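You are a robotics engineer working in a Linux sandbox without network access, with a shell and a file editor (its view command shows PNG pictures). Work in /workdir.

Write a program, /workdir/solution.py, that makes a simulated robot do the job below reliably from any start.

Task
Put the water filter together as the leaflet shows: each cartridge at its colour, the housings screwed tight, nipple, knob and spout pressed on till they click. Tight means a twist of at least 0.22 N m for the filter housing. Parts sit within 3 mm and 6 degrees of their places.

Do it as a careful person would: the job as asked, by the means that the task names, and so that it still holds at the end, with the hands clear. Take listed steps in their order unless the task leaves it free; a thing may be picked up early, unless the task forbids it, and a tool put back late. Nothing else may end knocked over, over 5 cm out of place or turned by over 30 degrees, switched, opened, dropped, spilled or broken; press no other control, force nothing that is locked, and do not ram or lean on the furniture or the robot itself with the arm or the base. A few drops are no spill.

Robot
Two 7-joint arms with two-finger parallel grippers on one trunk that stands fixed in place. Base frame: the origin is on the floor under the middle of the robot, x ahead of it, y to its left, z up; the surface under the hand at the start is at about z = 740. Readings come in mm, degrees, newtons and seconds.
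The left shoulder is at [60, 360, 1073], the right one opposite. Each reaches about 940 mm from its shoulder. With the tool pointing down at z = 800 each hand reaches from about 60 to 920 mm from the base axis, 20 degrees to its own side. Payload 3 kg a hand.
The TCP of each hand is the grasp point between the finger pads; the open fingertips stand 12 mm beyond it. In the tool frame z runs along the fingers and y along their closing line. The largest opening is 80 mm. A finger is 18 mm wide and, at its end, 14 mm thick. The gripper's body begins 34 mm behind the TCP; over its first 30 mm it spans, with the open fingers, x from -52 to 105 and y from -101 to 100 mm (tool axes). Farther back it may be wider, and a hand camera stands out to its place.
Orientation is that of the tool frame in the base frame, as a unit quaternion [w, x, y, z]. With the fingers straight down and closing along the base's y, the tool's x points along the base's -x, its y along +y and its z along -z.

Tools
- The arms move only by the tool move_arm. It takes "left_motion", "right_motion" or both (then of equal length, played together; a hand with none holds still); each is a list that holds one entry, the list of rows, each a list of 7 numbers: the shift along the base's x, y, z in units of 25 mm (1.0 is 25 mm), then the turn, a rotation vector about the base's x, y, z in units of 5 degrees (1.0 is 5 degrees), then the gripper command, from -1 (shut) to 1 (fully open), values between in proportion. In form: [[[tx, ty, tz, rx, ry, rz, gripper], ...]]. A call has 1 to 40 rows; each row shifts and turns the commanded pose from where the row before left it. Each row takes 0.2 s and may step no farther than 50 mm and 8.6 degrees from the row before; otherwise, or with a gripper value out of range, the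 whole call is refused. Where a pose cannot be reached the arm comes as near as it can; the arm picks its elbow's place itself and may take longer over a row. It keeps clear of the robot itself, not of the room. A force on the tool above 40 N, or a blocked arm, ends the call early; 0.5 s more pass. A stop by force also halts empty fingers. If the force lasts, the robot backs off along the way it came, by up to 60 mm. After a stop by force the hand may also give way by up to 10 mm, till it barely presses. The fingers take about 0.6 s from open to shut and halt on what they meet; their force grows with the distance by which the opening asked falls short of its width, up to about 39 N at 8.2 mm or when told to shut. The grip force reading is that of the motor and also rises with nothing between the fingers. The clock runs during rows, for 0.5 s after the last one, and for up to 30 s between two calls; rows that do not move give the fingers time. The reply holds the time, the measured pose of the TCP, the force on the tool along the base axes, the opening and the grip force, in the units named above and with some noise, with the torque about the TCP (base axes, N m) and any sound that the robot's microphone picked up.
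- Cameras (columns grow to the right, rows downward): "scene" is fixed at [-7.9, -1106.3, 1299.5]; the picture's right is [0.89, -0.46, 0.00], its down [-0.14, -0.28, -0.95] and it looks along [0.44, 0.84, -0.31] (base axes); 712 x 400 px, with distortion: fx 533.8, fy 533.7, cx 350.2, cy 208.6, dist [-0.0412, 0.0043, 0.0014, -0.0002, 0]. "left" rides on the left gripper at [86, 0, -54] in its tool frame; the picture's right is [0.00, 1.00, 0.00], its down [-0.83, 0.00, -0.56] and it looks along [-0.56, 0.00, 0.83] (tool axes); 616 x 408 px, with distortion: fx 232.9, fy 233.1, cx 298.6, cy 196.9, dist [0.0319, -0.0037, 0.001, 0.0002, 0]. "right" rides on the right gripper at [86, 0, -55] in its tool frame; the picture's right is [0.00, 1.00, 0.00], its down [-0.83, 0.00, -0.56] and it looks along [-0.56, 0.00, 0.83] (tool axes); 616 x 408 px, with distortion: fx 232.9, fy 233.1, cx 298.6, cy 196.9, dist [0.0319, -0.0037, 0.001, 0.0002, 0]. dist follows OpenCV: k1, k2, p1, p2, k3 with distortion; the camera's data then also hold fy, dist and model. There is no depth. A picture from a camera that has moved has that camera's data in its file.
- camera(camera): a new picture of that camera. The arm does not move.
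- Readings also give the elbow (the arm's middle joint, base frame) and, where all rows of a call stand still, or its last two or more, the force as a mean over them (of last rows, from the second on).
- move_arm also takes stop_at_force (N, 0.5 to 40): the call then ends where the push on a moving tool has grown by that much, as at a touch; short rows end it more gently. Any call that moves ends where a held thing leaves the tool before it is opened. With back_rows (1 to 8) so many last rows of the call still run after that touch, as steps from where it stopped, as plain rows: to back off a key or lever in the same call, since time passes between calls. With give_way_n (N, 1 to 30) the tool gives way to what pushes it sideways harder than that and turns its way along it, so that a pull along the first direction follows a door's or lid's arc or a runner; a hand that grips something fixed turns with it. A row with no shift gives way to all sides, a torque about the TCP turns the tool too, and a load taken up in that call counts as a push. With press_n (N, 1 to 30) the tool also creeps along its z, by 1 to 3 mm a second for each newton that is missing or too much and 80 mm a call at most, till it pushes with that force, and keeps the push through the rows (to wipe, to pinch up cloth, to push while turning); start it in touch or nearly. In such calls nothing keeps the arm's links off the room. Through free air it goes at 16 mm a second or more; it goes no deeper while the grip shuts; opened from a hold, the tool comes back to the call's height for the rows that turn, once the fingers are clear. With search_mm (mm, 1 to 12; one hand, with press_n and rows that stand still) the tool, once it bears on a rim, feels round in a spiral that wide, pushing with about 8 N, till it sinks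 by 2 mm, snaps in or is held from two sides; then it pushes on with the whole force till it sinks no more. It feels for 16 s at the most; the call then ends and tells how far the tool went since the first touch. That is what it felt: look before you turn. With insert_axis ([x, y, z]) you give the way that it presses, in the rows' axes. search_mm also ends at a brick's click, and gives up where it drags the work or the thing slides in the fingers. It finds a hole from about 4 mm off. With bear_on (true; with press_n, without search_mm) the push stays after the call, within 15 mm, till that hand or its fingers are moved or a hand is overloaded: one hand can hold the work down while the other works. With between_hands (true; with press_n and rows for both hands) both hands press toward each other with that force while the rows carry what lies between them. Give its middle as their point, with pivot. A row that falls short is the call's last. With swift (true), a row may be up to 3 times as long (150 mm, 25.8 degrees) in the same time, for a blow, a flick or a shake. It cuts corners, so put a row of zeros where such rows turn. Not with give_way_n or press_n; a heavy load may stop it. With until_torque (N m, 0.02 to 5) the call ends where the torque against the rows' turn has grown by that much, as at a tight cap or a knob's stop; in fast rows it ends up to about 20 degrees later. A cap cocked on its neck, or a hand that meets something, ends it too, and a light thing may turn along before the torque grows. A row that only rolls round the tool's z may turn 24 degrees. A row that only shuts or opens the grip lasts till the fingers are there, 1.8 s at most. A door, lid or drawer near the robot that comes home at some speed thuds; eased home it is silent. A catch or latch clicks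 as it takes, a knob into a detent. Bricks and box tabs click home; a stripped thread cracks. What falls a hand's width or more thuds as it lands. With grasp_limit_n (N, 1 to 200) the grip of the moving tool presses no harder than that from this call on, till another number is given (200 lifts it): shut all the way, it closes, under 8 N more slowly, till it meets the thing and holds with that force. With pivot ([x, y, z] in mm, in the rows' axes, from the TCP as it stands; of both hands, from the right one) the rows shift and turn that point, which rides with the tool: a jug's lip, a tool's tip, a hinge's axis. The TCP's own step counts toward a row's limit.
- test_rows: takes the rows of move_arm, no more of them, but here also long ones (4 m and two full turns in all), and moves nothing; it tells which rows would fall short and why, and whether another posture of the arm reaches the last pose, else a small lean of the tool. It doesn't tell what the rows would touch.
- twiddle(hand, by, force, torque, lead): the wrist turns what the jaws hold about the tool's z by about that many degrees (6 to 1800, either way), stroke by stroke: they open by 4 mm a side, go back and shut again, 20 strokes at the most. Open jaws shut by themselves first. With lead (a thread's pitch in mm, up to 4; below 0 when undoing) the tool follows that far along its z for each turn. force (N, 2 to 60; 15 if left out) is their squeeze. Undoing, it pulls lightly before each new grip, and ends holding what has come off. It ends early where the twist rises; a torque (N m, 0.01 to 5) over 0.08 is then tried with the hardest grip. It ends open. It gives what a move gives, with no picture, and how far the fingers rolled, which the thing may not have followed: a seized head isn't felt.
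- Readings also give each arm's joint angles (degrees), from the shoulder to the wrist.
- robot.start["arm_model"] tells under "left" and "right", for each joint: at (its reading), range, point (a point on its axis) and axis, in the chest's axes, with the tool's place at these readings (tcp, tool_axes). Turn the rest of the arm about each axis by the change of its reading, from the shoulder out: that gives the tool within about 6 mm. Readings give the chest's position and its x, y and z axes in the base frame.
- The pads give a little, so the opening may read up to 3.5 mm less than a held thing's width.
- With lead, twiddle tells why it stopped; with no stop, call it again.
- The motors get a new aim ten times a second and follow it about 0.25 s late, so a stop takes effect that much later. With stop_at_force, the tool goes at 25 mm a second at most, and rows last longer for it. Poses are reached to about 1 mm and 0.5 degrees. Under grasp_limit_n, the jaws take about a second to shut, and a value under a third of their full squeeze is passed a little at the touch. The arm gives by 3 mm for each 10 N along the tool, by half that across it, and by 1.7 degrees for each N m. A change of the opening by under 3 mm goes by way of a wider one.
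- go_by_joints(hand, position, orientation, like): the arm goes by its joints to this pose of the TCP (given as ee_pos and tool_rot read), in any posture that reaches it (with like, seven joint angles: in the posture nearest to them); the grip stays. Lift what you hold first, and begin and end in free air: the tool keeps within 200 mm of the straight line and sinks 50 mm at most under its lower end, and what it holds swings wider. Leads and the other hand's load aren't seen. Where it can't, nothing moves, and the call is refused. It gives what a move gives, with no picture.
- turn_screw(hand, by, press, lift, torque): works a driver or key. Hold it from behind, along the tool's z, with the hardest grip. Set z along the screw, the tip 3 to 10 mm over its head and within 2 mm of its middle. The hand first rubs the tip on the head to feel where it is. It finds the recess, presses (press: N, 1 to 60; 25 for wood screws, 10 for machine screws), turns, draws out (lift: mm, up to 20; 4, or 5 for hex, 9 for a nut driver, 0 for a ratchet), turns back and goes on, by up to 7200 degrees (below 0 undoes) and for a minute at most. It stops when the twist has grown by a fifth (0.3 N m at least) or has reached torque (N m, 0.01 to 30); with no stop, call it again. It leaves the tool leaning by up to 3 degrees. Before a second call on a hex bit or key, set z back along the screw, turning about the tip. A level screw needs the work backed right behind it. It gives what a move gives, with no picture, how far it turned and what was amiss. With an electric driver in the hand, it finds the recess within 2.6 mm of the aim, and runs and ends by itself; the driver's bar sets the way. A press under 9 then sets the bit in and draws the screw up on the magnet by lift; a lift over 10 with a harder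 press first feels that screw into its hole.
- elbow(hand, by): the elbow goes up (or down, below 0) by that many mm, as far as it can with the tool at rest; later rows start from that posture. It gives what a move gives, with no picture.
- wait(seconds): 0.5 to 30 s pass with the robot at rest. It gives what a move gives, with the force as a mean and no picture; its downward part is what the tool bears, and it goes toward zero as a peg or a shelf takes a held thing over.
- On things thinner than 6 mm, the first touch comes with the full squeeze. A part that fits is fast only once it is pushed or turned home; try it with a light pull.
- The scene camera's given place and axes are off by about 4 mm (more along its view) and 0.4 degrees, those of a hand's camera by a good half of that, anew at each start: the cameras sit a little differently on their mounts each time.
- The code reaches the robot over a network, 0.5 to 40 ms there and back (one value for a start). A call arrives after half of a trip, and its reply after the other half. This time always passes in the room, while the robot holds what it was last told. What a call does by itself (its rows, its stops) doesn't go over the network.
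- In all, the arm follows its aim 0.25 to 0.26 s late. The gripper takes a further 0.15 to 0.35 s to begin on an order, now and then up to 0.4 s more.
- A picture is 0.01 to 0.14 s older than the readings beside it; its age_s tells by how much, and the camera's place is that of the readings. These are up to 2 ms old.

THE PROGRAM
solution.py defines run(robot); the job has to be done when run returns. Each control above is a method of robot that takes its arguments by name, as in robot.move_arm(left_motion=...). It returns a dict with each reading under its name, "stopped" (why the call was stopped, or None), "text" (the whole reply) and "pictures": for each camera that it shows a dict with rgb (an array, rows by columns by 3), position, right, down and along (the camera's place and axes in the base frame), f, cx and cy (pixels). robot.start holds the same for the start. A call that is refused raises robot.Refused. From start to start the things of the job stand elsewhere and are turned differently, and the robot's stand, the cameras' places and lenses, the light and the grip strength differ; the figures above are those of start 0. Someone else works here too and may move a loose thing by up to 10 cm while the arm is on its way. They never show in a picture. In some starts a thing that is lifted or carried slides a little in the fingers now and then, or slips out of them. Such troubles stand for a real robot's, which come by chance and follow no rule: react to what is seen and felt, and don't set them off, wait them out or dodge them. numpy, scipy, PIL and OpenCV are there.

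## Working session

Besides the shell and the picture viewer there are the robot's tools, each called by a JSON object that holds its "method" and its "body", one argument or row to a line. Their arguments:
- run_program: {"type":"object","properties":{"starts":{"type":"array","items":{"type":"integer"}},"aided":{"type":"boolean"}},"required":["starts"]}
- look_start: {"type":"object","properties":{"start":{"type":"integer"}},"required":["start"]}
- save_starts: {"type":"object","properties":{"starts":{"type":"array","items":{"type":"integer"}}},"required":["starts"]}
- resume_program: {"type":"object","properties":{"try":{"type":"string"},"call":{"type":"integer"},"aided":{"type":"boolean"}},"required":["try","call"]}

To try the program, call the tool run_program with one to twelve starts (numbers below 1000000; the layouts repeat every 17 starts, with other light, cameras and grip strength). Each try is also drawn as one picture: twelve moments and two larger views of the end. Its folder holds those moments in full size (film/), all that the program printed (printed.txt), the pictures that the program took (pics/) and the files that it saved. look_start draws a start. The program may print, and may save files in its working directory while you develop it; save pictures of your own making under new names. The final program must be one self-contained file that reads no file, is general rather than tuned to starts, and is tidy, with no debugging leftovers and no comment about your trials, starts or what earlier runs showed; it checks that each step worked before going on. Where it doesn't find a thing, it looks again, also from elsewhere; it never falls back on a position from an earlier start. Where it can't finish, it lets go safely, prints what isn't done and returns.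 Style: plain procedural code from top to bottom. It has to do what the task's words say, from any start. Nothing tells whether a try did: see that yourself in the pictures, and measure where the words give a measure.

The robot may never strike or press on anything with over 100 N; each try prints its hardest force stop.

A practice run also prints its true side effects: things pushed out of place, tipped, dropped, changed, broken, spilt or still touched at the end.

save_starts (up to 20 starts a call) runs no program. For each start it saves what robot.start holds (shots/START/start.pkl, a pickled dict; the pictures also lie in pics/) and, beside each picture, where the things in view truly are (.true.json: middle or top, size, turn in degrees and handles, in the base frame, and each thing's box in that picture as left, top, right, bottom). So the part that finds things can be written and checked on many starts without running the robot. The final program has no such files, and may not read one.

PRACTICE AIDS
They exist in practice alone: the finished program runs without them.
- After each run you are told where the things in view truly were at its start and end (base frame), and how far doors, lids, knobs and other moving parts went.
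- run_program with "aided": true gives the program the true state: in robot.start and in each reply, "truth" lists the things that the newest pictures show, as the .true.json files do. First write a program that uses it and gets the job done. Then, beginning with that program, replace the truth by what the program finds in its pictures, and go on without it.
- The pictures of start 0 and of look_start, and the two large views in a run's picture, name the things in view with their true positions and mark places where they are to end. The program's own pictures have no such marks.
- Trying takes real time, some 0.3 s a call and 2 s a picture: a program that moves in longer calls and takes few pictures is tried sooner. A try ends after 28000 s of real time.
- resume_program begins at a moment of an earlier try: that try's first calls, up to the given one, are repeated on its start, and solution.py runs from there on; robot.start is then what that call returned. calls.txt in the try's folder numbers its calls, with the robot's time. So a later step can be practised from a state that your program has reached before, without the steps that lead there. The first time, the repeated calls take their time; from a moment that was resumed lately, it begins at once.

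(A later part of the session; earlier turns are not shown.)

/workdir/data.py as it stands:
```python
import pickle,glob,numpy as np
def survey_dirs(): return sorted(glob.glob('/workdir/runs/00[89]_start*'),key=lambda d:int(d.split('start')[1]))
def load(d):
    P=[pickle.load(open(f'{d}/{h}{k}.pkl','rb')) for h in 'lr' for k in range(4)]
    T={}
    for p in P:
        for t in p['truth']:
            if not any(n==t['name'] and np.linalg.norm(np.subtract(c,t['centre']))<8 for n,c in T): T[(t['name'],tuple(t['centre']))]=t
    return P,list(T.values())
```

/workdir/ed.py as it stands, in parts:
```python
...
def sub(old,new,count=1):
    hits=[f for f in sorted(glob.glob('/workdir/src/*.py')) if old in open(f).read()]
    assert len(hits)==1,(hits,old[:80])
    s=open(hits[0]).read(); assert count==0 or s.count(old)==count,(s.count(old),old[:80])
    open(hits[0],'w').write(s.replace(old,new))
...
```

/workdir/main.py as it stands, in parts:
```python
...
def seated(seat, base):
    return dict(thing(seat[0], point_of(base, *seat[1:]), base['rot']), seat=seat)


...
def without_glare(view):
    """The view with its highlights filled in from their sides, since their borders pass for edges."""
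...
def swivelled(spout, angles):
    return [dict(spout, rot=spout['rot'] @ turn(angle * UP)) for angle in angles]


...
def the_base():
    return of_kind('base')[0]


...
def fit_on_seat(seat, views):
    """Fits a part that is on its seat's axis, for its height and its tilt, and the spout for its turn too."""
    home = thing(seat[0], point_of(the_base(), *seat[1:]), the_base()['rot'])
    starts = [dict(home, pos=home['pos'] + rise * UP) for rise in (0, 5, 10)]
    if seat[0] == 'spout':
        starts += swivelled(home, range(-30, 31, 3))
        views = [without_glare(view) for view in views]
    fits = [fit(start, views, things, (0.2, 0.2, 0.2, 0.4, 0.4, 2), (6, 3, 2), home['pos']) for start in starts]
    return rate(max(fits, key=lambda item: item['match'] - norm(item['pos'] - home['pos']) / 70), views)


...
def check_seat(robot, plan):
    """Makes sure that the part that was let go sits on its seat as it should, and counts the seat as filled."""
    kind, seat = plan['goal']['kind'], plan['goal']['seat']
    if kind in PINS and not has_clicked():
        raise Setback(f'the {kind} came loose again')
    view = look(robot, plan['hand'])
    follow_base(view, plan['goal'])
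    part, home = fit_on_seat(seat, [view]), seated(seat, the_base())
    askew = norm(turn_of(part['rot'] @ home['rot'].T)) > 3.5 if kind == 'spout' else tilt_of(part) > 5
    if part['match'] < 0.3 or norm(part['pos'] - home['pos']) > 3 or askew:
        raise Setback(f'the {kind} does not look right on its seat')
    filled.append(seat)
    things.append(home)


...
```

```bash
cd /workdir && cat ed.py && cat t39.py && cat dev.py && cat dbg.py | head -120
```

```text
import glob
def sub(old,new,count=1):
    hits=[f for f in sorted(glob.glob('/workdir/src/*.py')) if old in open(f).read()]
    assert len(hits)==1,(hits,old[:80])
    s=open(hits[0]).read(); assert count==0 or s.count(old)==count,(s.count(old),old[:80])
    open(hits[0],'w').write(s.replace(old,new))
def func(name,new):
    import re
    for f in sorted(glob.glob('/workdir/src/*.py')):
        s=open(f).read(); m=re.search(r'^def '+name+r'\(.*?(?=^\S|\Z)',s[:],re.S|re.M) if ('def '+name+'(') in s else None
        if m:
            a=m.start(); n=re.search(r'\n\n\n(?=\S)|\n*\Z',s[a:]); b=a+n.end()
            open(f,'w').write(s[:a]+(new.strip('\n')+'\n\n\n' if new.strip() else '')+s[b:]); return
    raise Exception(name)
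from dev import *
wg=M.without_glare
C=[];S=[]
for d in sorted(glob.glob('runs/01[5-9]_*')+glob.glob('runs/02[0-24]_*')):
    L=open(d+'/log.txt').read().split('\n')
    for i,l in enumerate(L):
        if l.startswith(' onseat spout') and L[i-1].startswith(' base') and 'pic' in L[i-2]: C.append((d[5:],int(L[i-2].split()[2])))
        if '024' in d and (l.startswith('SURVEY 12') or l.startswith('SURVEY 11') and '109' in d): S.append((d[5:],[int(x.split()[2]) for x in L[:i] if ' pic ' in x][-8:]))
ims=[]
for d,n in C:
    p,v=pic(d,n)
    M.follow_base(v,p['plan']['goal']); T={t['name']:t['yaw'] for t in p['truth']}; row=[]
    for g in (lambda v:v,wg):
        M.without_glare=g; part=M.fit_on_seat(M.STEPS[-1][0],[v])
        row+=[M.wrapped(M.heading(part['rot'][:,0])-T['swivel spout']),part['match']]
        if d=='024_start109': ims.append(zoom(g(v),part,3,26))
    if abs(row[0])>1.5 or '024' in d: print(d,n,np.array(row))
strip(ims)
for d,ns in S:
    vs=[pic(d,n)[1] for n in ns]; st=pic(d,ns[0]-1); M.things[:]=[t for t in M.things if t['kind']!='spout']; row=[]
    for g in (lambda v:v,wg):
        M.without_glare=g; part=M.fit_on_seat(M.STEPS[-1][0],vs); row+=[M.wrapped(M.heading(part['rot'][:,0])-M.heading(M.the_base()['rot'][:,0])),part['match'],part['sure']]
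    print('survey',d,ns[0],np.array(row))
import glob,pickle,time,types,sys,numpy as np,cv2
from data import *
from sheet import sheet
def source(): return ''.join(open(f).read() for f in sorted(glob.glob('/workdir/src/[a-z]_*.py')))
import os
with open(f'/workdir/main{os.getpid()}.tmp','w') as _o: _o.write(source())
os.replace(f'/workdir/main{os.getpid()}.tmp','/workdir/main.py')
import main as M
np.set_printoptions(precision=2,suppress=True,linewidth=170)
def view(p):
    h=p['hand']; v=M.make_view(h,p,p['read'][h+'_ee_pos'],p['read'][h+'_opening']); v['truth']=p.get('truth'); return v
def reset():
    for h in M.HANDS: M.cameras[h].update(place=M.CAMERA_PLACE,axes=M.CAMERA_AXES,cast={})
KIND={'filter base':'base','sealing ring':'ring','filter housing':'housing','hose nipple':'nipple','flow knob':'knob','swivel spout':'spout','parts board':'board'}
def from_truth(t):
    k=KIND.get(t['name'],t['name']); R=M.turn((0,0,t['yaw'])); c=np.array(t['centre'],float)
    if k=='spout': c+=R@[0,28,0]
    c[2]=t['foot_top_z'][0]
    return M.thing(k,c,R)
def draw(v,items,s=1,others=None):
    im=cv2.resize(np.clip(v['image'],0,255).astype(np.uint8)[...,::-1],None,fx=s,fy=s,interpolation=cv2.INTER_CUBIC)
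    fr=cv2.resize(v['free'].astype(np.uint8),im.shape[1::-1]); im[fr==0]=im[fr==0]*.75
    for it in items:
        X=M.visible_outline(v,it,items if others is None else others)[0]
        for u in M.to_pixels(v,X): cv2.circle(im,tuple(np.round(((u+.5)*s-.5)*16).astype(int).tolist()),10 if s<2 else 18,(0,255,0),-1,cv2.LINE_AA,4)
    return im[::-1,::-1].copy()
M.shoulders.update(left=M.vec(60,360,1073),right=M.vec(60,-360,1073))
def pic(run,n):
    p=pickle.load(open(f'/workdir/runs/{run}/p{n:03d}.pkl','rb')); p['rgb']=cv2.imdecode(p['rgb'],1)
    for h in M.HANDS: M.cameras[h].update(p['cameras'][h])
    M.readings.update(p['read']); M.things[:]=p['things']; M.filled[:]=p['filled']
    return p,view(p)
def zoom(v,it,s=2,m=14,others=None):
    im=draw(v,[it],s,M.things if others is None else others)[::-1,::-1]
    U=M.to_pixels(v,M.visible_outline(v,it,[])[0]); lo=np.maximum(U.min(0)-m,0).astype(int)*s; hi=(U.max(0)+m).astype(int)*s
    return im[lo[1]:hi[1],lo[0]:hi[0]][::-1,::-1].copy()
def strip(ims,out='v/x.png'):
    h=max(i.shape[0] for i in ims); cv2.imwrite(out,np.hstack([cv2.copyMakeBorder(i,0,h-i.shape[0],0,4,0) for i in ims]))


# ======== development wrapper
import pickle as _pk, time as _time, traceback as _tb
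_L = open('log.txt', 'w', buffering=1)
_D = dict(n=0, pic=0, truth=None, t0=_time.time())
_KIND = {'filter base':'base','sealing ring':'ring','filter housing':'housing','hose nipple':'nipple','flow knob':'knob','swivel spout':'spout','parts board':'board'}
def _log(*a): print(*a, file=_L)
def _f(v, n=1): return '[' + ' '.join(f'{x:.{n}f}' for x in v) + ']'
def _true(item):
    T = [t for t in _D['truth'] or [] if _KIND.get(t['name'], t['name']) == item['kind']]
    if not T: return ''
    c = point_of(item, 0, -28 * (item['kind'] == 'spout'), height_of(item['kind']) / 2)
    t = min(T, key=lambda t: norm(c - t['centre']))
    return f" err{_f(c - t['centre'])} truetilt{t['tilt']} yaw{t['yaw']}"
def _it(i): return f"{i['kind'][:7]} {_f(i['pos'])} t{tilt_of(i):.1f} m{i.get('match',0):.2f} s{i.get('seen',0):.1f} sure{i.get('sure',0):.2f}" + _true(i)
class _Robot:
    def __init__(s, r): s.r = r; s.start = r.start; s.Refused = r.Refused
    def __getattr__(s, name):
        def call(**kw):
            drop = name == 'move_arm' and _D.pop('drop', False)
            if drop:
                key = 'left_motion' if 'left_motion' in kw else 'right_motion'; rows = kw[key][0]
                rows = rows[:max(3, min(len(rows) - 1, _RNG.randint(6, 17)))]
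                for r in rows[-3:]: r[6] = (GRIPS[_D['plan']['part']['kind']]['width'] + 10) / 40 - 1
                kw[key] = [rows]
            rep = getattr(s.r, name)(**kw); _D['n'] += 1
            if drop: rep['stopped'] = 'TESTDROP ' + _D['plan']['part']['kind']
            if name == 'camera':
                h = kw['camera']; _D['pic'] += 1; _D['truth'] = rep.get('truth')
                p = dict(rep['pictures'][h], truth=rep.get('truth'), hand=h, read={k: v for k, v in readings.items() if k not in ('pictures', 'truth')},
                         things=things, cameras=cameras, plan=_D.get('plan'), filled=filled)
                p['rgb'] = cv2.imencode('.png', np.asarray(p['rgb']))[1]
                _pk.dump(p, open(f"p{_D['pic']:03d}.pkl", 'wb')); _log(f"  #{_D['n']} pic {_D['pic']} {h}")
                return rep
            h = kw.get('hand') or ('left' if 'left_motion' in kw else 'right')
            o = {k: v for k, v in kw.items() if 'motion' not in k and k not in ('hand', 'insert_axis')}
            ex = ' | '.join(l.split('; the commanded')[0].replace('the force on the tool changed by as much as was asked', 'touch') for l in rep['text'].split('\n') if not l.startswith(('left_', 'right_', 'time', 'chest', 'left joints', 'right joints', 'stops so far')))
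            _log(f"    #{_D['n']} t{rep.get('time',0):.0f} {h[0]} {name if name != 'move_arm' else len(kw[h + '_motion'][0])} {' '.join(f'{k[:5]}={v}' for k, v in o.items())} p{_f(rep[h+'_ee_pos'])} F{_f(rep[h+'_wrist_force'],0)} o{rep[h+'_opening']} j{_f(rep[h+'_joint angles'],0)} e{rep[h+'_elbow'][2]:.0f} {ex}" if h + '_ee_pos' in rep else f"    #{_D['n']} {name} {rep['text']}")
            return rep
        return call
def _wrap(name, after=None, before=None):
    old = globals()[name]
    def new(*a, **k):
        if before: before(*a, **k)
        r = old(*a, **k)
        if after: after(r, *a, **k)
        return r
    globals()[name] = new
def _st(h, pose):
    s = steer(h, pose); return f"{_f(s[:3],0)} lean{np.hypot(*s[3:5]):.0f} yaw{s[5]:.0f}"
def _carry(robot, p):
    _D['plan'] = p; _D['fresh'] = True; _D['hold'] = p['hold']
    _pk.dump(dict(things=things, filled=filled, cameras=cameras, openings=openings), open(f"state{_D['n']}.pkl", 'wb'))
    _log(f"CARRY #{_D['n']} real{_time.time()-_D['t0']:.0f} {p['part']['kind']} {p['hand']} c{p['cost']:.1f} h{p['hold'][0][2]:.0f} {_st(p['hand'], tool_pose(p['part'], p['hold']))} -> {_st(p['hand'], tool_pose(p['goal'], p['hold']))} {p['goal'].get('seat','')}")
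def _grip(r, robot, p):
    h0, h1 = _D['hold'], p['hold']
    _log(f" inhand shift{_f((h0[0]-h1[0]) @ h0[1])} turn{_f(turn_of(h1[1].T @ h0[1]))} m{_D['best']:.2f}" + _true(held_part(p)))
def _fit(r, *a, **k): _D['fit'] = r; _D['best'] = max(_D.get('best', 0), r['match'])
_wrap('fit', _fit)
_wrap('carry', before=_carry)
_wrap('check_grip', _grip, lambda *a: _D.update(best=0))
_wrap('follow_base', lambda r, *a: _log(' base', _it(of_kind('base')[0]), f"h{heading(of_kind('base')[0]['rot'][:,0]):.1f}"))
_wrap('look_closely', lambda r, robot, hand, part: _log(' close', _it(r[0]), 'moved', _f(middle_of(r[0]) - middle_of(part))))
_wrap('fit_on_seat', lambda r, seat, v: (len(v) == 1 or r['sure'] > .25) and _log(' onseat', _it(r), 'off', _f(r['pos'] - seated(seat, the_base())['pos'])))
_wrap('survey', lambda r, *a: _log('SURVEY', len(filled), f"real{_time.time()-_D['t0']:.0f}", ' '.join('MISSING ' + k for k, c in COUNTS.items() if len(of_kind(k)) < c), ' | '.join(f"{i['kind'][:3]} {_f(i['pos'],0)} t{tilt_of(i):.0f} {i.get('sure',0):.2f}" for i in things if 'seat' not in i and i['kind'] in GRIPS)))
_RNG = np.random.RandomState(0); _dropped = {}
def _travel(robot, hand, pose, load=None):
    if load is not None and _D.get('fresh'):
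        _D['fresh'] = False; k = _D['plan']['part']['kind'].split()[-1]; p, most = _DROPS.get(k, (0, 0))
        if _dropped.get(k, 0) < most and _RNG.rand() < p: _dropped[k] = _dropped.get(k, 0) + 1; _D['drop'] = True
_wrap('travel', before=_travel)
_wrap('study', lambda r, robot, part: _log(' study', _it(part), _f(part['rot'][:, 2], 2)))
_print = print
def print(*a, **k):
    _print(*a, **k)
    if not k: _print('PRINT', *a, '| last fit', _it(_D['fit']) if 'fit' in _D else '', file=_L)
_run = run
def _resume(r, robot):
    _RNG.seed(int(np.asarray(robot.start['pictures']['left']['rgb']).sum()) % 100000 if robot.start.get('pictures') and 'left' in robot.start['pictures'] else 1)
    if _STATE:
        s = _pk.loads(_STATE); things.extend(s['things']); filled.extend(s['filled']); cameras.update(s['cameras']); openings.update(s['openings'])
_wrap('begin', _resume)
_count = [0]; _DROPS = {}
def _limit(*a):
    _count[0] += 1
    if _count[0] > _MAXSURVEY: raise SystemError('too many surveys')
_wrap('survey', before=_limit)
def run(robot):
    try: _run(_Robot(robot))
    except Exception: _log(_tb.format_exc()); _print(_tb.format_exc()[-600:])
```

```bash
cd /workdir && cat src/a_shapes.py src/d_plan.py
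```

```text
"""Puts the water filter together.

The hand cameras find every thing by fitting its outline to the pictures. Each part is then gripped,
stood upright or passed to the other hand if need be, and put in its place by sight and by feel.
Lengths are in mm and angles in degrees.
"""
import re

import cv2
import numpy as np
from scipy.spatial.transform import Rotation

# ---------------------------------------------------------------- geometry

TABLE = 740.0
UP = np.array([0.0, 0.0, 1.0])
DOWN = np.diag([-1.0, 1.0, -1.0])


def vec(*values):
    return np.array(values, float)


def norm(v):
    return np.sqrt(np.einsum('...i,...i->...', v, v))


def unit(v):
    return v / np.maximum(norm(v), 1e-9)[..., None]


def turn(vector):
    """The rotation matrix of a rotation vector."""
    return Rotation.from_rotvec(np.array(vector, float), degrees=True).as_matrix()


def turn_of(matrix):
    return Rotation.from_matrix(matrix).as_rotvec(degrees=True)


def swing(a, b):
    """The shortest rotation vector that takes the direction a to the direction b."""
    axis = np.cross(a, b + vec(1e-7, 2e-7, 0))
    return unit(axis) * np.degrees(np.arctan2(norm(axis), np.sum(a * b, -1)))[..., None]


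def heading(v):
    return np.degrees(np.arctan2(v[..., 1], v[..., 0]))


def wrapped(angle):
    return (angle + 180) % 360 - 180


def circle(radius, z, count):
    angle = np.linspace(0, 2 * np.pi, count + 1)
    return np.stack([radius * np.cos(angle), radius * np.sin(angle), np.full(count + 1, float(z))], 1)


def lattice(xs, ys, zs):
    return np.stack(np.meshgrid(xs, ys, zs, indexing='ij'), -1).reshape(-1, 3).astype(float)


# ---------------------------------------------------------------- the things' shapes
# A thing's own frame has its origin in the middle of its underside and z along its axis.
# Drums and wires are round bodies, blocks are boxes, lines are straight edges that can be seen,
# and spots are points with a known colour.

DECK = 32.0
BOARD = 8.0
SOCKET = (80.0, -36.0, BOARD)
BOSSES = [(-87.0, 25.0), (0.0, 25.0), (87.0, 25.0)]
PINS = {'nipple': (-105.0, -45.0, 4.8), 'knob': (45.0, -45.0, 3.8), 'spout': (108.0, -45.0, 5.8)}
CARTRIDGES = ['sediment cartridge', 'carbon cartridge', 'ceramic cartridge']
GOOSENECK = np.array([(0, 0, 33), (0, 0, 150), (0, -2, 160), (0, -7, 168), (0, -15, 173.5), (0, -25, 175.5),
                      (0, -48, 175.5), (0, -56, 172), (0, -60, 163), (0, -60, 148)], float)
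SPOUT_CORE = np.vstack([np.outer(range(4, 150, 12), UP), GOOSENECK[2:-1], (GOOSENECK[1:-1] + GOOSENECK[2:]) / 2])
BEYOND_SPOUT = vec((0, 0, -7), (0, 0, -14), (0, 0, 190), (0, 0, 200),
                   (0, 14, 175), (0, -74, 175), (0, -60, 138), (0, -60, 190))


def drum(low, high, radius, colour=None, bevel=0.5, x=0.0, y=0.0, glass=False):
    return dict(low=low, high=high, radius=radius, colour=colour, bevel=bevel, at=vec(x, y, 0), glass=glass)


def polygon(corners):
    corners = np.array(corners, float)
    return list(zip(corners, np.roll(corners, -1, 0)))


def rectangle(x, y, z, half_x, half_y):
    return polygon([(x + i * half_x, y + j * half_y, z) for i, j in ((-1, -1), (1, -1), (1, 1), (-1, 1))])


def shape(spots=(), drums=(), wires=(), blocks=(), lines=()):
    """Gathers a shape, with points on its skin and its bodies as solids: (middle, axes, half sizes, round, glass)."""
    solids = [(d['at'] + UP * (d['low'] + d['high']) / 2, np.eye(3),
               vec(d['radius'], d['radius'], (d['high'] - d['low']) / 2), True, d['glass']) for d in drums]
    solids += [((a + b) / 2, turn(swing(UP, unit(b - a))), vec(radius, radius, norm(b - a) / 2 + 1), True, False)
               for path, radius, _ in wires for a, b in zip(path, path[1:])]
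    solids += [(vec(*middle), turn((lean, 0, 0)), vec(*half), False, False) for middle, half, lean in blocks]
    bounds = []
    for middle, axes, half, is_round, _ in solids:
        extent = norm(axes[:, :2]) * half[0] + abs(axes[:, 2]) * half[2] if is_round else abs(axes) @ half
        bounds += [middle - extent, middle + extent]
    skin = [middle + circle(half[0], z, 12) @ axes.T for middle, axes, half, _, _ in solids
            for z in np.linspace(-half[2], half[2], 1 + int(half[2] / 5))] if drums or wires else lines
    low, high = np.min(bounds, 0), np.max(bounds, 0)
    return dict(spots=[(vec(*point), colour) for point, colour in spots], drums=drums, wires=wires, lines=lines,
                solids=solids, skin=np.vstack(skin), low=low, high=high, corners=lattice(*zip(low, high)))


SHAPES = {
    'base': shape(
        spots=[((x, y, DECK), 'sky') for x, y in ((0, -42), (-44, -8), (44, -8), (-50, -48), (76, -42))],
        drums=[drum(DECK - 1, DECK + 14, 22.4, 'white', 4, x, y) for x, y in BOSSES]
        + [drum(DECK + 13, DECK + 30, 5, None, 2.2, x, y) for x, y in BOSSES]
        + [drum(DECK - 0.5, DECK + 14, radius, None, 1.5, x, y) for x, y, radius in PINS.values()],
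        blocks=[((0, 0, DECK / 2), (130, 62.5, DECK / 2), 0), ((0, 0, 3), (135, 67.5, 3), 0)],
        lines=[line for x, _ in BOSSES for line in rectangle(x, -14.6, DECK + 0.5, 20, 4.5)]),
    'board': shape(
        spots=[((x, y, BOARD), 'grey') for x in (0, -112, 112) for y in (-20, -132, 132)],
        blocks=[((0, 0, BOARD / 2), (130, 150, BOARD / 2), 0)],
        lines=rectangle(0, 0, BOARD, 130, 150)),
    'racks': shape(
        drums=[drum(BOARD, 26, 4.5, None, 1, x, 40) for x in (-88, 0, 88)],
        blocks=[((x, -85, 12), (33, 15, 4), 0) for x in (-88, 0, 88)]),
    'socket': shape(drums=[drum(BOARD, 35, 14.5, None, 1.5, *SOCKET[:2])]),
    'leaflet': shape(
        spots=[((x, y, z), 'white') for x in (0, -204, 204) for y, z in ((-90, 10), (-20, 125))],
        blocks=[((0, 10.2, 117.4), (210, 30, 156), -31.5), ((0, 0, 3), (210, 97, 3), 0)],
        lines=polygon([(-210, -96, 2), (210, -96, 2), (210, 65, 265), (-210, 65, 265)])),
    'ring': shape(
        spots=[(point, 'red') for point in circle(25.3, 2.5, 7)[:-1]],
        wires=[(circle(25.4, 2.5, 24), 2.6, 'red')]),
    'sediment cartridge': shape(
        spots=[((10, 0, 96), 'bright')] + [((0, 0, z), 'white') for z in (17, 52, 70, 34)],
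        drums=[drum(0, 104.5, 18, 'white', 0.6)]),
    'housing': shape(
        spots=[((0, 0, 110), 'blue')] + [(point, 'blue') for point in circle(23, 112, 3)[:-1]]
        + [(point, 'blue') for point in circle(25.5, 10, 5)[:-1]],
        drums=[drum(0, 21, 28.2, 'blue', 2.5), drum(21, 104, 25, glass=True), drum(103.5, 126, 27, 'blue', 4)]),
    'nipple': shape(
        spots=[((0, 0, z), 'yellow') for z in (14, 4, 24, 38)],
        drums=[drum(0, 23, 10.8, 'yellow', 1.2), drum(24.5, 44.3, 5.4, 'yellow', 1.2)]),
    'knob': shape(
        spots=[((0, 0, 8), 'black')] + [(point, 'black') for point in circle(8, 8, 3)[:-1]],
        drums=[drum(0, 22, 14.2, 'black', 2.3)]),
    'spout': shape(
        spots=[(point, 'shiny') for point in GOOSENECK[[1, 0, 4, 6, 9]]] + [((0, 0, 90), 'shiny')],
        drums=[drum(0, 29.5, 11, None, 1)],
        wires=[(GOOSENECK, 5.45, None)]),
    'stem': shape(
        spots=[((0, 0, z), 'glinting') for z in (80, 10, 150, 45, 115)],
        drums=[drum(0, 29.5, 11, None, 1)],
        wires=[(GOOSENECK[:2], 5.45, None)]),
}
for name, tint in (('carbon cartridge', 'black'), ('ceramic cartridge', 'orange')):
    banded = [drum(0, 9, 18), drum(9, 95.5, 17.9, tint, 0), drum(95.5, 104.5, 18)]
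    SHAPES[name] = shape(spots=[((0, 0, z), tint) for z in (88, 52, 17, 70, 34)], drums=banded)


def thing(kind, pos, rot):
    return dict(kind=kind, pos=np.array(pos, float), rot=np.array(rot, float))


def point_of(item, x, y, z):
    return item['pos'] + item['rot'] @ vec(x, y, z)


def height_of(kind):
    return SHAPES[kind]['high'][2]


def middle_of(item):
    return point_of(item, 0, 0, height_of(item['kind']) / 2)


def apart(item, other):
    return norm(middle_of(item) - middle_of(other))


def skin_of(item):
    return SHAPES[item['kind']]['skin'] @ item['rot'].T + item['pos']


def corners_of(item):
    return SHAPES[item['kind']]['corners'] @ item['rot'].T + item['pos']


def tilt_of(item):
    return float(norm(swing(UP, item['rot'][:, 2])))


def reversed_part(part):
    """The part turned end for end in the same space."""
    return dict(part, pos=point_of(part, 0, 0, height_of(part['kind'])), rot=part['rot'] @ DOWN)


def gap(points, items, limit, glass=True):
    """The signed distance from each point to the nearest of the things, or the limit if that is less."""
    flat = points.reshape(-1, 3)
    nearest = np.full(len(flat), float(limit))
    for item in items:
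        corners = corners_of(item)
        low, high = corners.min(0) - limit, corners.max(0) + limit
        close = np.flatnonzero(flat[:, 2] < high[2])
        for k in (1, 0):
            close = close[abs(flat[close, k] - (low[k] + high[k]) / 2) < (high[k] - low[k]) / 2]
        local = (flat[close] - item['pos']) @ item['rot']
        for middle, axes, half, is_round, see_through in SHAPES[item['kind']]['solids'] if len(close) else ():
            if see_through and not glass:
                continue
            x, y, z = abs(axes.T @ (local - middle).T)
            out = np.array([np.sqrt(x * x + y * y), z] if is_round else [x, y, z]) - half[int(is_round):, None]
            distance = np.sqrt((np.maximum(out, 0) ** 2).sum(0)) + np.minimum(out.max(0), 0)
            nearest[close] = np.minimum(nearest[close], distance)
    return nearest.reshape(points.shape[:-1])


def underside(kind, rot):
    """How far a part's lowest point lies above its origin, for one or many orientations."""
    lows = []
    for middle, axes, half, _, _ in SHAPES[kind]['solids']:
        rise = np.clip(abs(rot[..., 2, :] @ axes[:, 2]), 0, 1)
        lows.append(rot[..., 2, :] @ middle - half[2] * rise - half[0] * np.sqrt(1 - rise ** 2))
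    return np.min(lows, 0)


def outline(kind, eye, step):
    """The outline of a shape as seen from many places, all in the shape's own frame.

    Gives points about a step apart, their outward normals, their weights and the colours inside them.
    """
    form = SHAPES[kind]
    eye = eye[:, None]
    pieces = []

    def spaced(length, least=1):
        count = max(least, int(round(length / step)))
        return (np.arange(count) + 0.5) / count

    def add(points, tangent, outward, radius, length, colour):
        normal = np.cross(tangent, unit(points - eye))
        weight = norm(normal) * np.minimum(length / step / points.shape[-2], 1.0)
        normal = unit(normal)
        normal *= outward if np.isscalar(outward) else np.sign(np.sum(normal * outward, -1))[..., None]
        pieces.append((points + radius * normal, normal, weight, [colour] * weight.shape[1]))

    for body in form['drums']:
        if body['glass']:
            continue
        bevel = body['bevel']
        radius, low, high = body['radius'] - bevel, body['low'] + bevel, body['high'] - bevel
        away = (eye - body['at']) * vec(1, 1, 0)
        front = unit(away)
        side = np.cross(UP, front)
        limb = np.arccos(np.minimum(body['radius'] / norm(away), 1.0))
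        for sign, level in ((-1, low), (1, high)):
            radial = front * np.cos(limb)[..., None] + sign * side * np.sin(limb)[..., None]
            points = body['at'] + radius * radial + UP * (low + spaced(high - low)[:, None] * (high - low))
            add(points, UP, radial, bevel, (high - low) * (limb > 0), body['colour'])
            faces = sign * (eye[..., 2] - level) > 0
            span = np.where(faces, np.pi - limb, limb)
            angle = (np.pi * faces + span * (2 * spaced(np.pi * radius, 2) - 1))[..., None]
            radial = front * np.cos(angle) + side * np.sin(angle)
            add(body['at'] + radius * radial + UP * level, np.cross(UP, radial), radial + sign * UP, bevel,
                2 * span * body['radius'], body['colour'])
    for path, radius, colour in form['wires']:
        run = np.r_[0, np.cumsum(norm(np.diff(path, axis=0)))]
        along = spaced(run[-1]) * run[-1]
        points = np.stack([np.interp(along, run, path[:, k]) for k in range(3)], 1)
        for sign in (-1, 1):
            add(points, unit(np.diff(path, axis=0))[np.searchsorted(run, along) - 1], sign, radius, run[-1], colour)
    for a, b in form['lines']:
        add(a + spaced(norm(b - a))[:, None] * (b - a), unit(b - a), 1, 0.0, norm(b - a), None)
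    points, normals, weights = (np.concatenate([piece[k] for piece in pieces], 1) for k in range(3))
    return points, normals, weights, np.array([colour or '' for piece in pieces for colour in piece[3]])


# ---------------------------------------------------------------- the leaflet's steps
# A seat is a kind of part with its place on the base.

STEPS = [[('ring', x, y, DECK) for x, y in BOSSES],
         [(kind, x, y, DECK + 14) for kind, (x, y) in zip(CARTRIDGES, BOSSES)],
         [('housing', x, y, DECK + 5) for x, y in BOSSES]] + [[(kind, x, y, DECK)] for kind, (x, y, _) in PINS.items()]
filled = []


def open_seats():
    """The seats that are still empty in the first step that isn't finished."""
    left = [[seat for seat in step if seat not in filled] for step in STEPS]
    return next((step for step in left if step), [])


def seated(seat, base):
    return dict(thing(seat[0], point_of(base, *seat[1:]), base['rot']), seat=seat)


# ---------------------------------------------------------------- the hand's shape, in the tool frame
# Boxes as (low corner, high corner). A finger's y is counted from its pad.

HANDS = ('left', 'right')
SIDES = {'left': 1, 'right': -1}
FINGER = [((-9, 0, -7), (9, 14.5, 12)), ((-9, 8, -15), (9, 21, -7)), ((-10, 11, -34), (10, 28, -15))]
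PALM = ((-23, -102, -62), (23, 102, -34))
BODY = [PALM, ((-31, -102, -104), (31, 102, -62)), ((-52, -20, -84), (-20, 20, -40)),
        ((70, -24, -84), (110, 24, -43)), ((25, -22, -100), (80, 22, -72)), ((-30, -97, -150), (30, -40, -104))]
FLANGE = lattice([0], [0], (-135, -170, -205, -245, -285))
PAD_EDGES = [((9, 1, 8.5), (9, 7, 8.5)), ((9, 8.8, 6), (9, 9.15, -4)),
             ((9, 1.5, -6.25), (9, 7, -6.25)), ((-9, 1.5, -5.95), (-9, 7, -5.95))]
CAMERA_PLACE = vec(86, 0, -55)
CAMERA_AXES = turn((0, 0, 90)) @ turn((-34.23, 0, 0))


def both_fingers(points, opening):
    points = np.array(points, float) + vec(0, opening / 2, 0)
    return points, points * vec(1, -1, 1)


# ---------------------------------------------------------------- planning
# A tool pose is (place, axes). A hold is a tool pose in the frame of the part that it grips.

UPPER_ARM, FOREARM, FULL_STRETCH = 326.6, 392.8, 712.0
SPINS = np.arange(0, 360, 10)
NO_PLAN = dict(cost=np.inf)
SLACK = 16

# For each part: its width between the pads, the squeeze, the heights on its axis at which it may be
# gripped, and the largest slant between its axis and the fingers with which it is put in place.
GRIPS = {
    'ring': dict(width=55, squeeze=25, heights=[10.5], slant=0),
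    'housing': dict(width=54, squeeze=200, heights=[117, 63, 11], slant=0),
    'nipple': dict(width=22, squeeze=200, heights=[17], slant=45),
< truncated lines 335-420 >
...max(radius - 4, 1.5)) for centres, radius in low]
        free[free] = room_around(slim, [dict(part, pos=part['pos'] - height * UP)], 1, free) > 0
    return np.where(free, cost, np.inf)


def room_around(groups, items, limit, rows=slice(None)):
    """For rows of balls, how far the nearest of them stays from the things, up to a limit."""
    return np.min([gap(centres[rows], items, limit + radius).min(1) - radius for centres, radius in groups], 0)


def styles_of(kind):
    """The ways to grip a part: slant of the fingers to its axis, height on it, and how far the pads stay back."""
    slants = [0] if kind == 'ring' else range(-135, 136, 15)
    backs = {'ring': (0, 2.5), 'spout': (0, 3, 6, 8.5)}.get(kind, (0, 2.5, 6))
    return [(slant, height, back) for slant in slants for height in GRIPS[kind]['heights'] for back in backs
            if height == GRIPS[kind]['heights'][0] or abs(slant) >= 60]


def hold_of(style, spin):
    slant, height, back = style
    axes = turn(np.multiply.outer(spin, UP)) @ turn((0, slant, 0)) @ DOWN
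    return height * UP - back * axes[..., 2], axes


def tool_pose(part, hold):
    return hold[0] @ part['rot'].T + part['pos'], part['rot'] @ hold[1]


def hold_costs(hand, part, others):
    """How awkward it is to grip a part or to let go of it, for each style and each spin round its axis."""
    kind, grip, on_seat = part['kind'], GRIPS[part['kind']], 'seat' in part
    styles = styles_of(kind)
    slant, height, back = np.array(styles).T[..., None]
    costs = back / 5 + (height != grip['heights'][0]) + (slant != 0) * (1.0 if on_seat else 0.2) + np.zeros(len(SPINS))
    costs += np.where(on_seat & (abs(slant) > grip['slant']), np.inf, 0)
    if kind == 'spout':
        askew = abs(SPINS % 180 - 90)
        at_bend = np.where(askew <= 30, (askew / 15) ** 2 + 6 * (abs(SPINS - 90) < 15), np.inf)
        costs += np.where(height == grip['heights'][0], at_bend, 0)
    if on_seat:
        # A ring may fall the last bit, but the fingers must stay off the deck while they press a part home.
        part = dict(part, pos=part['pos'] + UP * (2.5 if kind == 'ring' else -2 if kind in PINS else 0))
    place, axes = (np.array(column) for column in zip(*(tool_pose(part, hold_of(style, SPINS)) for style in styles)))
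    allowed = np.isfinite(costs)
    costs[allowed] += pose_costs(hand, place[allowed], axes[allowed], (grip['width'], grip['width'] + SLACK),
                                 others, part, 135 if kind == 'housing' and on_seat else 60)
    return costs


def costs_by_hand(part, others):
    return {hand: hold_costs(hand, part, others) for hand in HANDS}


def squared_up(part):
    """The same round part, with its y axis level, so that the fingers can close level across it."""
    if part['kind'] == 'spout':
        return part
    return dict(part, rot=turn(heading(part['rot'][:, 2]) * UP) @ turn((0, tilt_of(part), 0)))


def station(part, others, lean=0):
    """A pose of a part with the costs of taking it from there and of leaving it there, perhaps leaning."""
    part = squared_up(part)
    take = costs_by_hand(part, others)
    if not lean:
        return dict(part=part, take=take, left_as=part, leave=take)
    leaning = rested(part['kind'], middle_of(part), part['rot'] @ turn((0, lean, 0)), others)
    return dict(part=part, take=take, left_as=leaning, leave=costs_by_hand(leaning, others))


def rested(kind, spot, rot, others):
    """A part that rests with its middle over a spot."""
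    pos = spot - rot[:, 2] * height_of(kind) / 2
    pos[2] = level_at(spot, others) - underside(kind, rot)
    return thing(kind, pos, rot)


def carry_plan(source, target):
    """The cheapest way for one hand to take a part from one station to another."""
    kind, plans = source['part']['kind'], []
    for hand in HANDS:
        spin_apart = abs(wrapped(SPINS[:, None] - SPINS + heading(source['part']['rot'][:, 1])
                                 - heading(target['left_as']['rot'][:, 1])))
        turning = np.where(SPINS[:, None] == SPINS, 0, np.inf) if kind == 'spout' else spin_apart / 300
        total = source['take'][hand][:, :, None] + target['leave'][hand][:, None, :] + turning
        style, first, last = np.unravel_index(total.argmin(), total.shape)
        goal = dict(target['left_as'], rot=target['left_as']['rot'] @ turn((SPINS[last] - SPINS[first]) * UP))
        stays = norm((goal['pos'] - source['part']['pos'])[:2]) < 5
        plans.append(dict(cost=total.min() + stays * (-10 if 'seat' in goal else 3), hand=hand,
                          part=source['part'], goal=goal, opening=GRIPS[kind]['width'] + SLACK,
                          hold=hold_of(styles_of(kind)[style], SPINS[first])))
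    return min(plans, key=cost_of)


def cost_of(plan):
    return plan['cost']


def cheapest_carry(sources, targets):
    return min((carry_plan(source, target) for source in sources for target in targets), key=cost_of, default=NO_PLAN)


def free_spots(others, radius, count):
    """Level places on or between the boards with room round them, the roomiest first and well apart."""
    corners = [corners_of(item)[:, :2] for item in others if item['kind'] in ('base', 'board')]
    hull = cv2.convexHull(np.vstack(corners).astype(np.float32))
    spots = lattice(np.arange(380, 860, 15), np.arange(-600, 601, 15), [0])
    inside = np.array([cv2.pointPolygonTest(hull, (x, y), True) for x, y, _ in spots])
    spots[:, 2] = level_at(spots, others)
    level = (level_at(spots[:, None] + circle(radius + 8, 0, 12), others) == spots[:, 2:]).all(1)
    room = gap(spots + 12 * UP, [item for item in others if item['kind'] != 'board'], 150)
    merit = np.where(level & (inside > radius + 15) & (room > radius + 14), room + np.minimum(inside, 80), -np.inf)
    merit -= abs(spots[:, 1]) / 4
    chosen = []
    while len(chosen) < count and np.isfinite(merit.max()):
        chosen.append(spots[merit.argmax()])
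        merit[norm(spots - chosen[-1]) < 70] = -np.inf
    return chosen


def sources_of(part, others):
    """The stations from which a loose part can be taken. A cartridge is alike at both ends."""
    if part['kind'] in CARTRIDGES and tilt_of(part) > 40:
        return [station(part, others), station(reversed_part(part), others)]
    return [station(part, others)]


def stopovers(kind, others, lying):
    """Stations at which a part can be set down to be gripped anew. The spout can only stand in its socket."""
    lean = 20 if kind in ('knob', 'nipple') else 0
    if kind == 'spout' and not lying:
        stops = [station(thing(kind, point_of(socket, *SOCKET), turn(yaw * UP)), others)
                 for socket in others if socket['kind'] == 'socket' for yaw in range(0, 360, 30)]
        return [dict(stop, left_as=part, leave=costs_by_hand(part, others))
                for stop in stops for part in [dict(stop['part'], in_socket=True)]]
    if not lying:
        return [station(rested(kind, spot, turn(yaw * UP) @ turn((0, 0.01, 0)), others), others, tilt)
                for k, spot in enumerate(free_spots(others, GRIPS[kind]['width'] / 2, 12))
                for yaw, tilt in [(0, 0)] + [(yaw, lean) for yaw in range(0, 360, 90) if lean and k < 3]]
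    return [station(rested(kind, spot, turn(yaw * UP) @ turn((0, 90, 0)) @ turn(spin * UP), others), others, lean)
            for spot in free_spots(others, height_of(kind) / 2 + 5, 3) if kind != 'ring'
            for yaw in range(0, 360, 45) for spin in ((0, 180) if kind == 'spout' else (0,))]


def roundabout_plan(sources, targets, others):
    """The first leg of the cheapest way to a seat on which the part is set down once or twice."""
    kind, stops, plan = sources[0]['part']['kind'], [], NO_PLAN
    for lying in (False, True):
        stops += stopovers(kind, others, lying)
        onward = [cheapest_carry([stop], targets)['cost'] for stop in stops]
        for _ in range(2):
            for source in sources:
                for stop, rest in zip(stops, onward):
                    leg = carry_plan(source, stop)
                    plan = min(plan, dict(leg, cost=leg['cost'] + rest + 6), key=cost_of)
            if np.isfinite(plan['cost']):
                return plan
            onward = [min([own] + [carry_plan(stop, then)['cost'] + rest + 6 for then, rest in zip(stops, onward)
                                   if np.isfinite(rest)]) for stop, own in zip(stops, onward)]
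    return plan


def pinches(part, others, slack):
    """For each hand and each piece of a part, the cheapest way to pinch it with the fingers so much wider than it."""
    leans = np.vstack([np.zeros(3), circle(17, 0, 6)[:-1], circle(34, 0, 10)[:-1]])
    ways = (turn(leans)[:, None] @ turn(np.outer(range(0, 360, 15), UP)) @ DOWN).reshape(-1, 3, 3)
    plans = []
    for middle, frame, half, _, _ in SHAPES[part['kind']]['solids'][::3 if part['kind'] == 'ring' else 1]:
        count, opening = 1 + int(half[2] / 12), min(2 * half[0] + slack, 80)
        along, back, way = lattice(np.linspace(-1, 1, count) * half[2] * (1 - 1 / count), (0, 4, 8), range(len(ways))).T
        core, axes = (middle + np.outer(along, frame[:, 2])) @ part['rot'].T + part['pos'], ways[way.astype(int)]
        place = core - back[:, None] * axes[..., 2]
        unsafe = back / 2 + norm(core - middle_of(part)) / 30 + 25 * (axes[..., 1] @ part['rot'] @ frame[:, 2]) ** 2
        for hand in HANDS:
            cost = pose_costs(hand, place, axes, (opening - 9, opening), others, part) + unsafe
            best = cost.argmin()
            plans.append(dict(cost=cost[best], hand=hand, part=part, loose=part, opening=opening, anyhow=True,
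                              hold=((place[best] - part['pos']) @ part['rot'], part['rot'].T @ axes[best])))
    return sorted((plan for plan in plans if np.isfinite(plan['cost'])), key=cost_of)


def rescue_plan(part, others):
    """A plan to pinch a part anyhow, where no proper grip will do, and to let it down in the open."""
    spots = free_spots(others, 50, 4)
    for slack in (10, 22, 38):
        for plan in pinches(part, others, slack):
            for spot in spots:
                goals = [rested(part['kind'], spot, turn(yaw * UP) @ part['rot'], others) for yaw in range(0, 360, 45)]
                place, axes = (np.array(column) for column in zip(*(tool_pose(goal, plan['hold']) for goal in goals)))
                cost = pose_costs(plan['hand'], place + 10 * UP, axes, (plan['opening'],), others)
                if np.isfinite(cost.min()):
                    return dict(plan, goal=goals[cost.argmin()])
    return None


def blocks(item, seat):
    """Whether a loose part is in the way of a part that comes down on a seat."""
    return gap(skin_of(item) - np.arange(0, 130, 4)[:, None, None] * UP, [seat], 3).min() < 2


def plan_step(seats, things):
    """The next carry toward filling one of the seats, or None. A part that is in the way is moved aside."""
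    def without(item):
        return [other for other in things if other is not item]

    def best_plan(part, others, direct):
        sources = sources_of(part, others)
        targets = [station(seat, others) for seat in seats if seat['kind'] == part['kind']
                   and not any(blocks(item, seat) for item in loose if item is not part)]
        can_take = any(np.isfinite(cost).any() for source in sources for cost in source['take'].values())
        if direct or not targets or not can_take:
            plan = cheapest_carry(sources, targets)
        else:
            plan = roundabout_plan(sources, targets, others)
        by_base = gap(skin_of(part), [item for item in things if item['kind'] == 'base'], 30).min() < 20
        return dict(plan, loose=part, cost=plan['cost'] - 15 * by_base)

    loose = [item for item in things if item['kind'] in GRIPS and 'seat' not in item]
    wanted = [part for part in loose if any(seat['kind'] == part['kind'] for seat in seats)]
    plan = NO_PLAN
    for direct in (True, False):
        for part in wanted:
            if direct or plan['cost'] > 22:
                plan = min(plan, best_plan(part, without(part), direct), key=cost_of)
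    if np.isfinite(plan['cost']):
        return plan
    busy = wanted + [seat for seat in seats if any(part['kind'] == seat['kind'] for part in wanted)]
    distances = [min((apart(item, other) for other in busy if other is not item), default=np.inf) for item in loose]
    for k in np.argsort(distances):
        others = without(loose[k])
        stops = stopovers(loose[k]['kind'], others, False) if distances[k] < 190 else []
        least = max(150, distances[k] + 40)
        stops = [stop for stop in stops if all(apart(stop['part'], item) > least for item in busy)]
        plan = cheapest_carry(sources_of(loose[k], others), stops)
        if np.isfinite(plan['cost']):
            return dict(plan, loose=loose[k])
    stuck = [item for item in loose if any(blocks(item, seat) for seat in seats)] or wanted
    return next(filter(None, (rescue_plan(part, without(part)) for part in stuck)), None)


def steer(hand, pose):
    """A tool pose as six numbers that can be blended: its place, its lean, and its yaw within the wrist's range."""
    place, axes = pose
    lean = swing(-UP, axes[:, 2])
    expected = heading(place - shoulders[hand]) + posture(hand, place, axes)[4] - 45 * SIDES[hand]
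    return np.r_[place, lean[:2], expected + wrapped(heading(turn(-lean) @ -axes[:, 0]) - expected)]


def blend(hand, poses, stride=45.0, least=1):
    """The places and axes, in steps that fit into a row each, of a way through some tool poses."""
    marks = [steer(hand, pose) for pose in poses]
    way = [marks[0]]
    for a, b in zip(marks, marks[1:]):
        count = int(np.ceil(max(least, norm((b - a)[:3]) / stride, (norm((b - a)[3:5]) + abs(b - a)[5]) / 8.4)))
        way += list(np.linspace(a, b, count + 1)[1:])
    way = np.array(way)
    return way[:, :3], turn(way[:, 3:] * vec(1, 1, 0)) @ turn(way[:, 3:] * UP) @ DOWN


def route(hand, start, end, things, load=None):
    """Tool poses that lead up, across and down, no higher than it takes to clear everything."""
    def raised(pose, height):
        place = vec(*pose[0][:2], max(height, pose[0][2]))
        excess = norm(posture(hand, place, pose[1])[0] - shoulders[hand]) - FULL_STRETCH
        return place - max(excess, 0) * 1.1 * unit((place - shoulders[hand]) * vec(1, 1, 0)), pose[1]

    for height in np.arange(min(start[0][2], end[0][2], 1100), 1161, 20):
        poses = [raised(start, height), raised(end, height)]
        places, axes = blend(hand, poses, 20)
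        groups = hand_balls(hand, places, axes, (20, 80))
        if load is not None:
            groups.append((load @ axes.transpose(0, 2, 1) + places[:, None], 4))
        lowest = min(centres[..., 2].min() - radius for centres, radius in groups)
        if lowest > TABLE + 20 and room_around(groups, things, 20).min() > 15:
            break
    return poses + [end]
```

```bash
cd /workdir && export OMP_NUM_THREADS=1 && cp -r src src_024 && python3 - <<'E'
from ed import *
sub("""        starts += swivelled(home, range(-30, 31, 3))
        views = [without_glare(view) for view in views]
""","""        starts += swivelled(home, range(-30, 31, 3))
""")
sub("""    part, home = fit_on_seat(seat, [view]), seated(seat, the_base())
""","""    part, home = fit_on_seat(seat, [without_glare(view) if kind == 'spout' else view]), seated(seat, the_base())
""")
E
grep -n "pic 8[0-9]\|pic 9[0-9]\|onseat spout\|SURVEY 11\|SURVEY 12\|PRINT\|CARRY.*spout" runs/024_start109/log.txt | cut -c1-260 | tail -50
```

```text
366:CARRY #283 real819 spout right c3.6 h151 [551 -385 899] lean2 yaw12 -> [678 36 923] lean0 yaw109 ('spout', 108.0, -45.0, 32.0)
376:PRINT Looking again: a move was stopped: stopped in row 11 (right hand): the held thing left the tool; the commanded pose is now the measured one | last fit spout [555.8 -384.2 748.0] t1.6 m0.74 s0.8 sure0.60 err[0.6 0.3 -0.2] truetilt1 yaw-97.0
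392:SURVEY 11 real861  spo [603 -263 762] t93 0.71
393:CARRY #306 real868 spout right c22.1 h61 [604 -323 762] lean19 yaw91 -> [552 -383 808] lean75 yaw120 
424:CARRY #333 real923 spout right c3.6 h151 [549 -388 900] lean3 yaw13 -> [677 35 923] lean0 yaw68 ('spout', 108.0, -45.0, 32.0)
446: onseat spout [677.3 35.6 771.9] t0.1 m0.50 s0.9 sure0.39 err[-3.1 0.8 -0.6] truetilt0 yaw-1.0 off [0.0 -0.0 -0.0]
447:PRINT Looking again: the spout does not look right on its seat | last fit spout [677.3 35.6 771.9] t0.1 m0.30 s0.9 sure0.00 err[13.4 4.0 -0.5] truetilt0 yaw-1.0
459:  #362 pic 80 right
461:  #364 pic 81 left
462:  #365 pic 82 right
463: onseat spout [677.1 35.0 772.2] t0.2 m0.58 s3.4 sure0.54 err[-0.2 0.3 -0.2] truetilt0 yaw-1.0 off [-0.0 0.1 -0.0]
464:SURVEY 11 real975  spo [677 35 772] t0 0.54
465:CARRY #365 real975 spout left c-25.0 h151 [678 35 923] lean0 yaw-91 -> [677 35 923] lean0 yaw-92 ('spout', 108.0, -45.0, 32.0)
468:  #368 pic 83 left
480:PRINT Looking again: the spout came loose again | last fit spout [676.7 33.4 772.2] t0.2 m0.59 s0.9 sure0.54 err[-1.3 -1.3 -0.2] truetilt0 yaw-1.0
484:  #382 pic 84 left
485:  #383 pic 85 right
487:  #385 pic 86 left
488:  #386 pic 87 right
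490:  #388 pic 88 left
491:  #389 pic 89 right
493:  #391 pic 90 left
494:  #392 pic 91 right
495:SURVEY 11 real1058  spo [442 12 756] t92 0.47
498:  #395 pic 92 right
500:  #397 pic 93 right
502:  #399 pic 94 right
504:CARRY #399 real1098 spout right c10.2 h67 [509 16 780] lean34 yaw-15 -> [590 -136 774] lean34 yaw30 
506:  #401 pic 95 right
512:PRINT Looking again: the spout is not in the fingers | last fit knob [613.9 36.8 771.9] t0.2 m0.87 s1.0 sure0.00 err[-0.1 -0.3 -0.1] truetilt0 yaw-53.0
517:  #410 pic 96 left
518:  #411 pic 97 right
520:  #413 pic 98 left
521:  #414 pic 99 right
528: onseat spout [677.1 35.1 772.2] t0.7 m0.52 s2.7 sure0.47 err[-0.1 -0.1 0.4] truetilt1 yaw-1.0 off [-0.0 -0.1 -0.0]
529:SURVEY 11 real1140  spo [677 35 772] t1 0.54
530:CARRY #420 real1141 spout right c-21.4 h151 [677 32 923] lean1 yaw68 -> [677 35 923] lean0 yaw68 ('spout', 108.0, -45.0, 32.0)
547: onseat spout [677.4 34.9 772.3] t0.2 m0.50 s0.9 sure0.39 err[0.1 0.2 -0.1] truetilt0 yaw0.0 off [-0.0 -0.0 0.0]
561:SURVEY 12 real1186  
564:PRINT The water filter is put together. | last fit spout [677.3 33.7 772.2] t0.3 m0.59 s2.7 sure0.00 err[-0.2 -0.8 -0.1] truetilt0 yaw0.0
```

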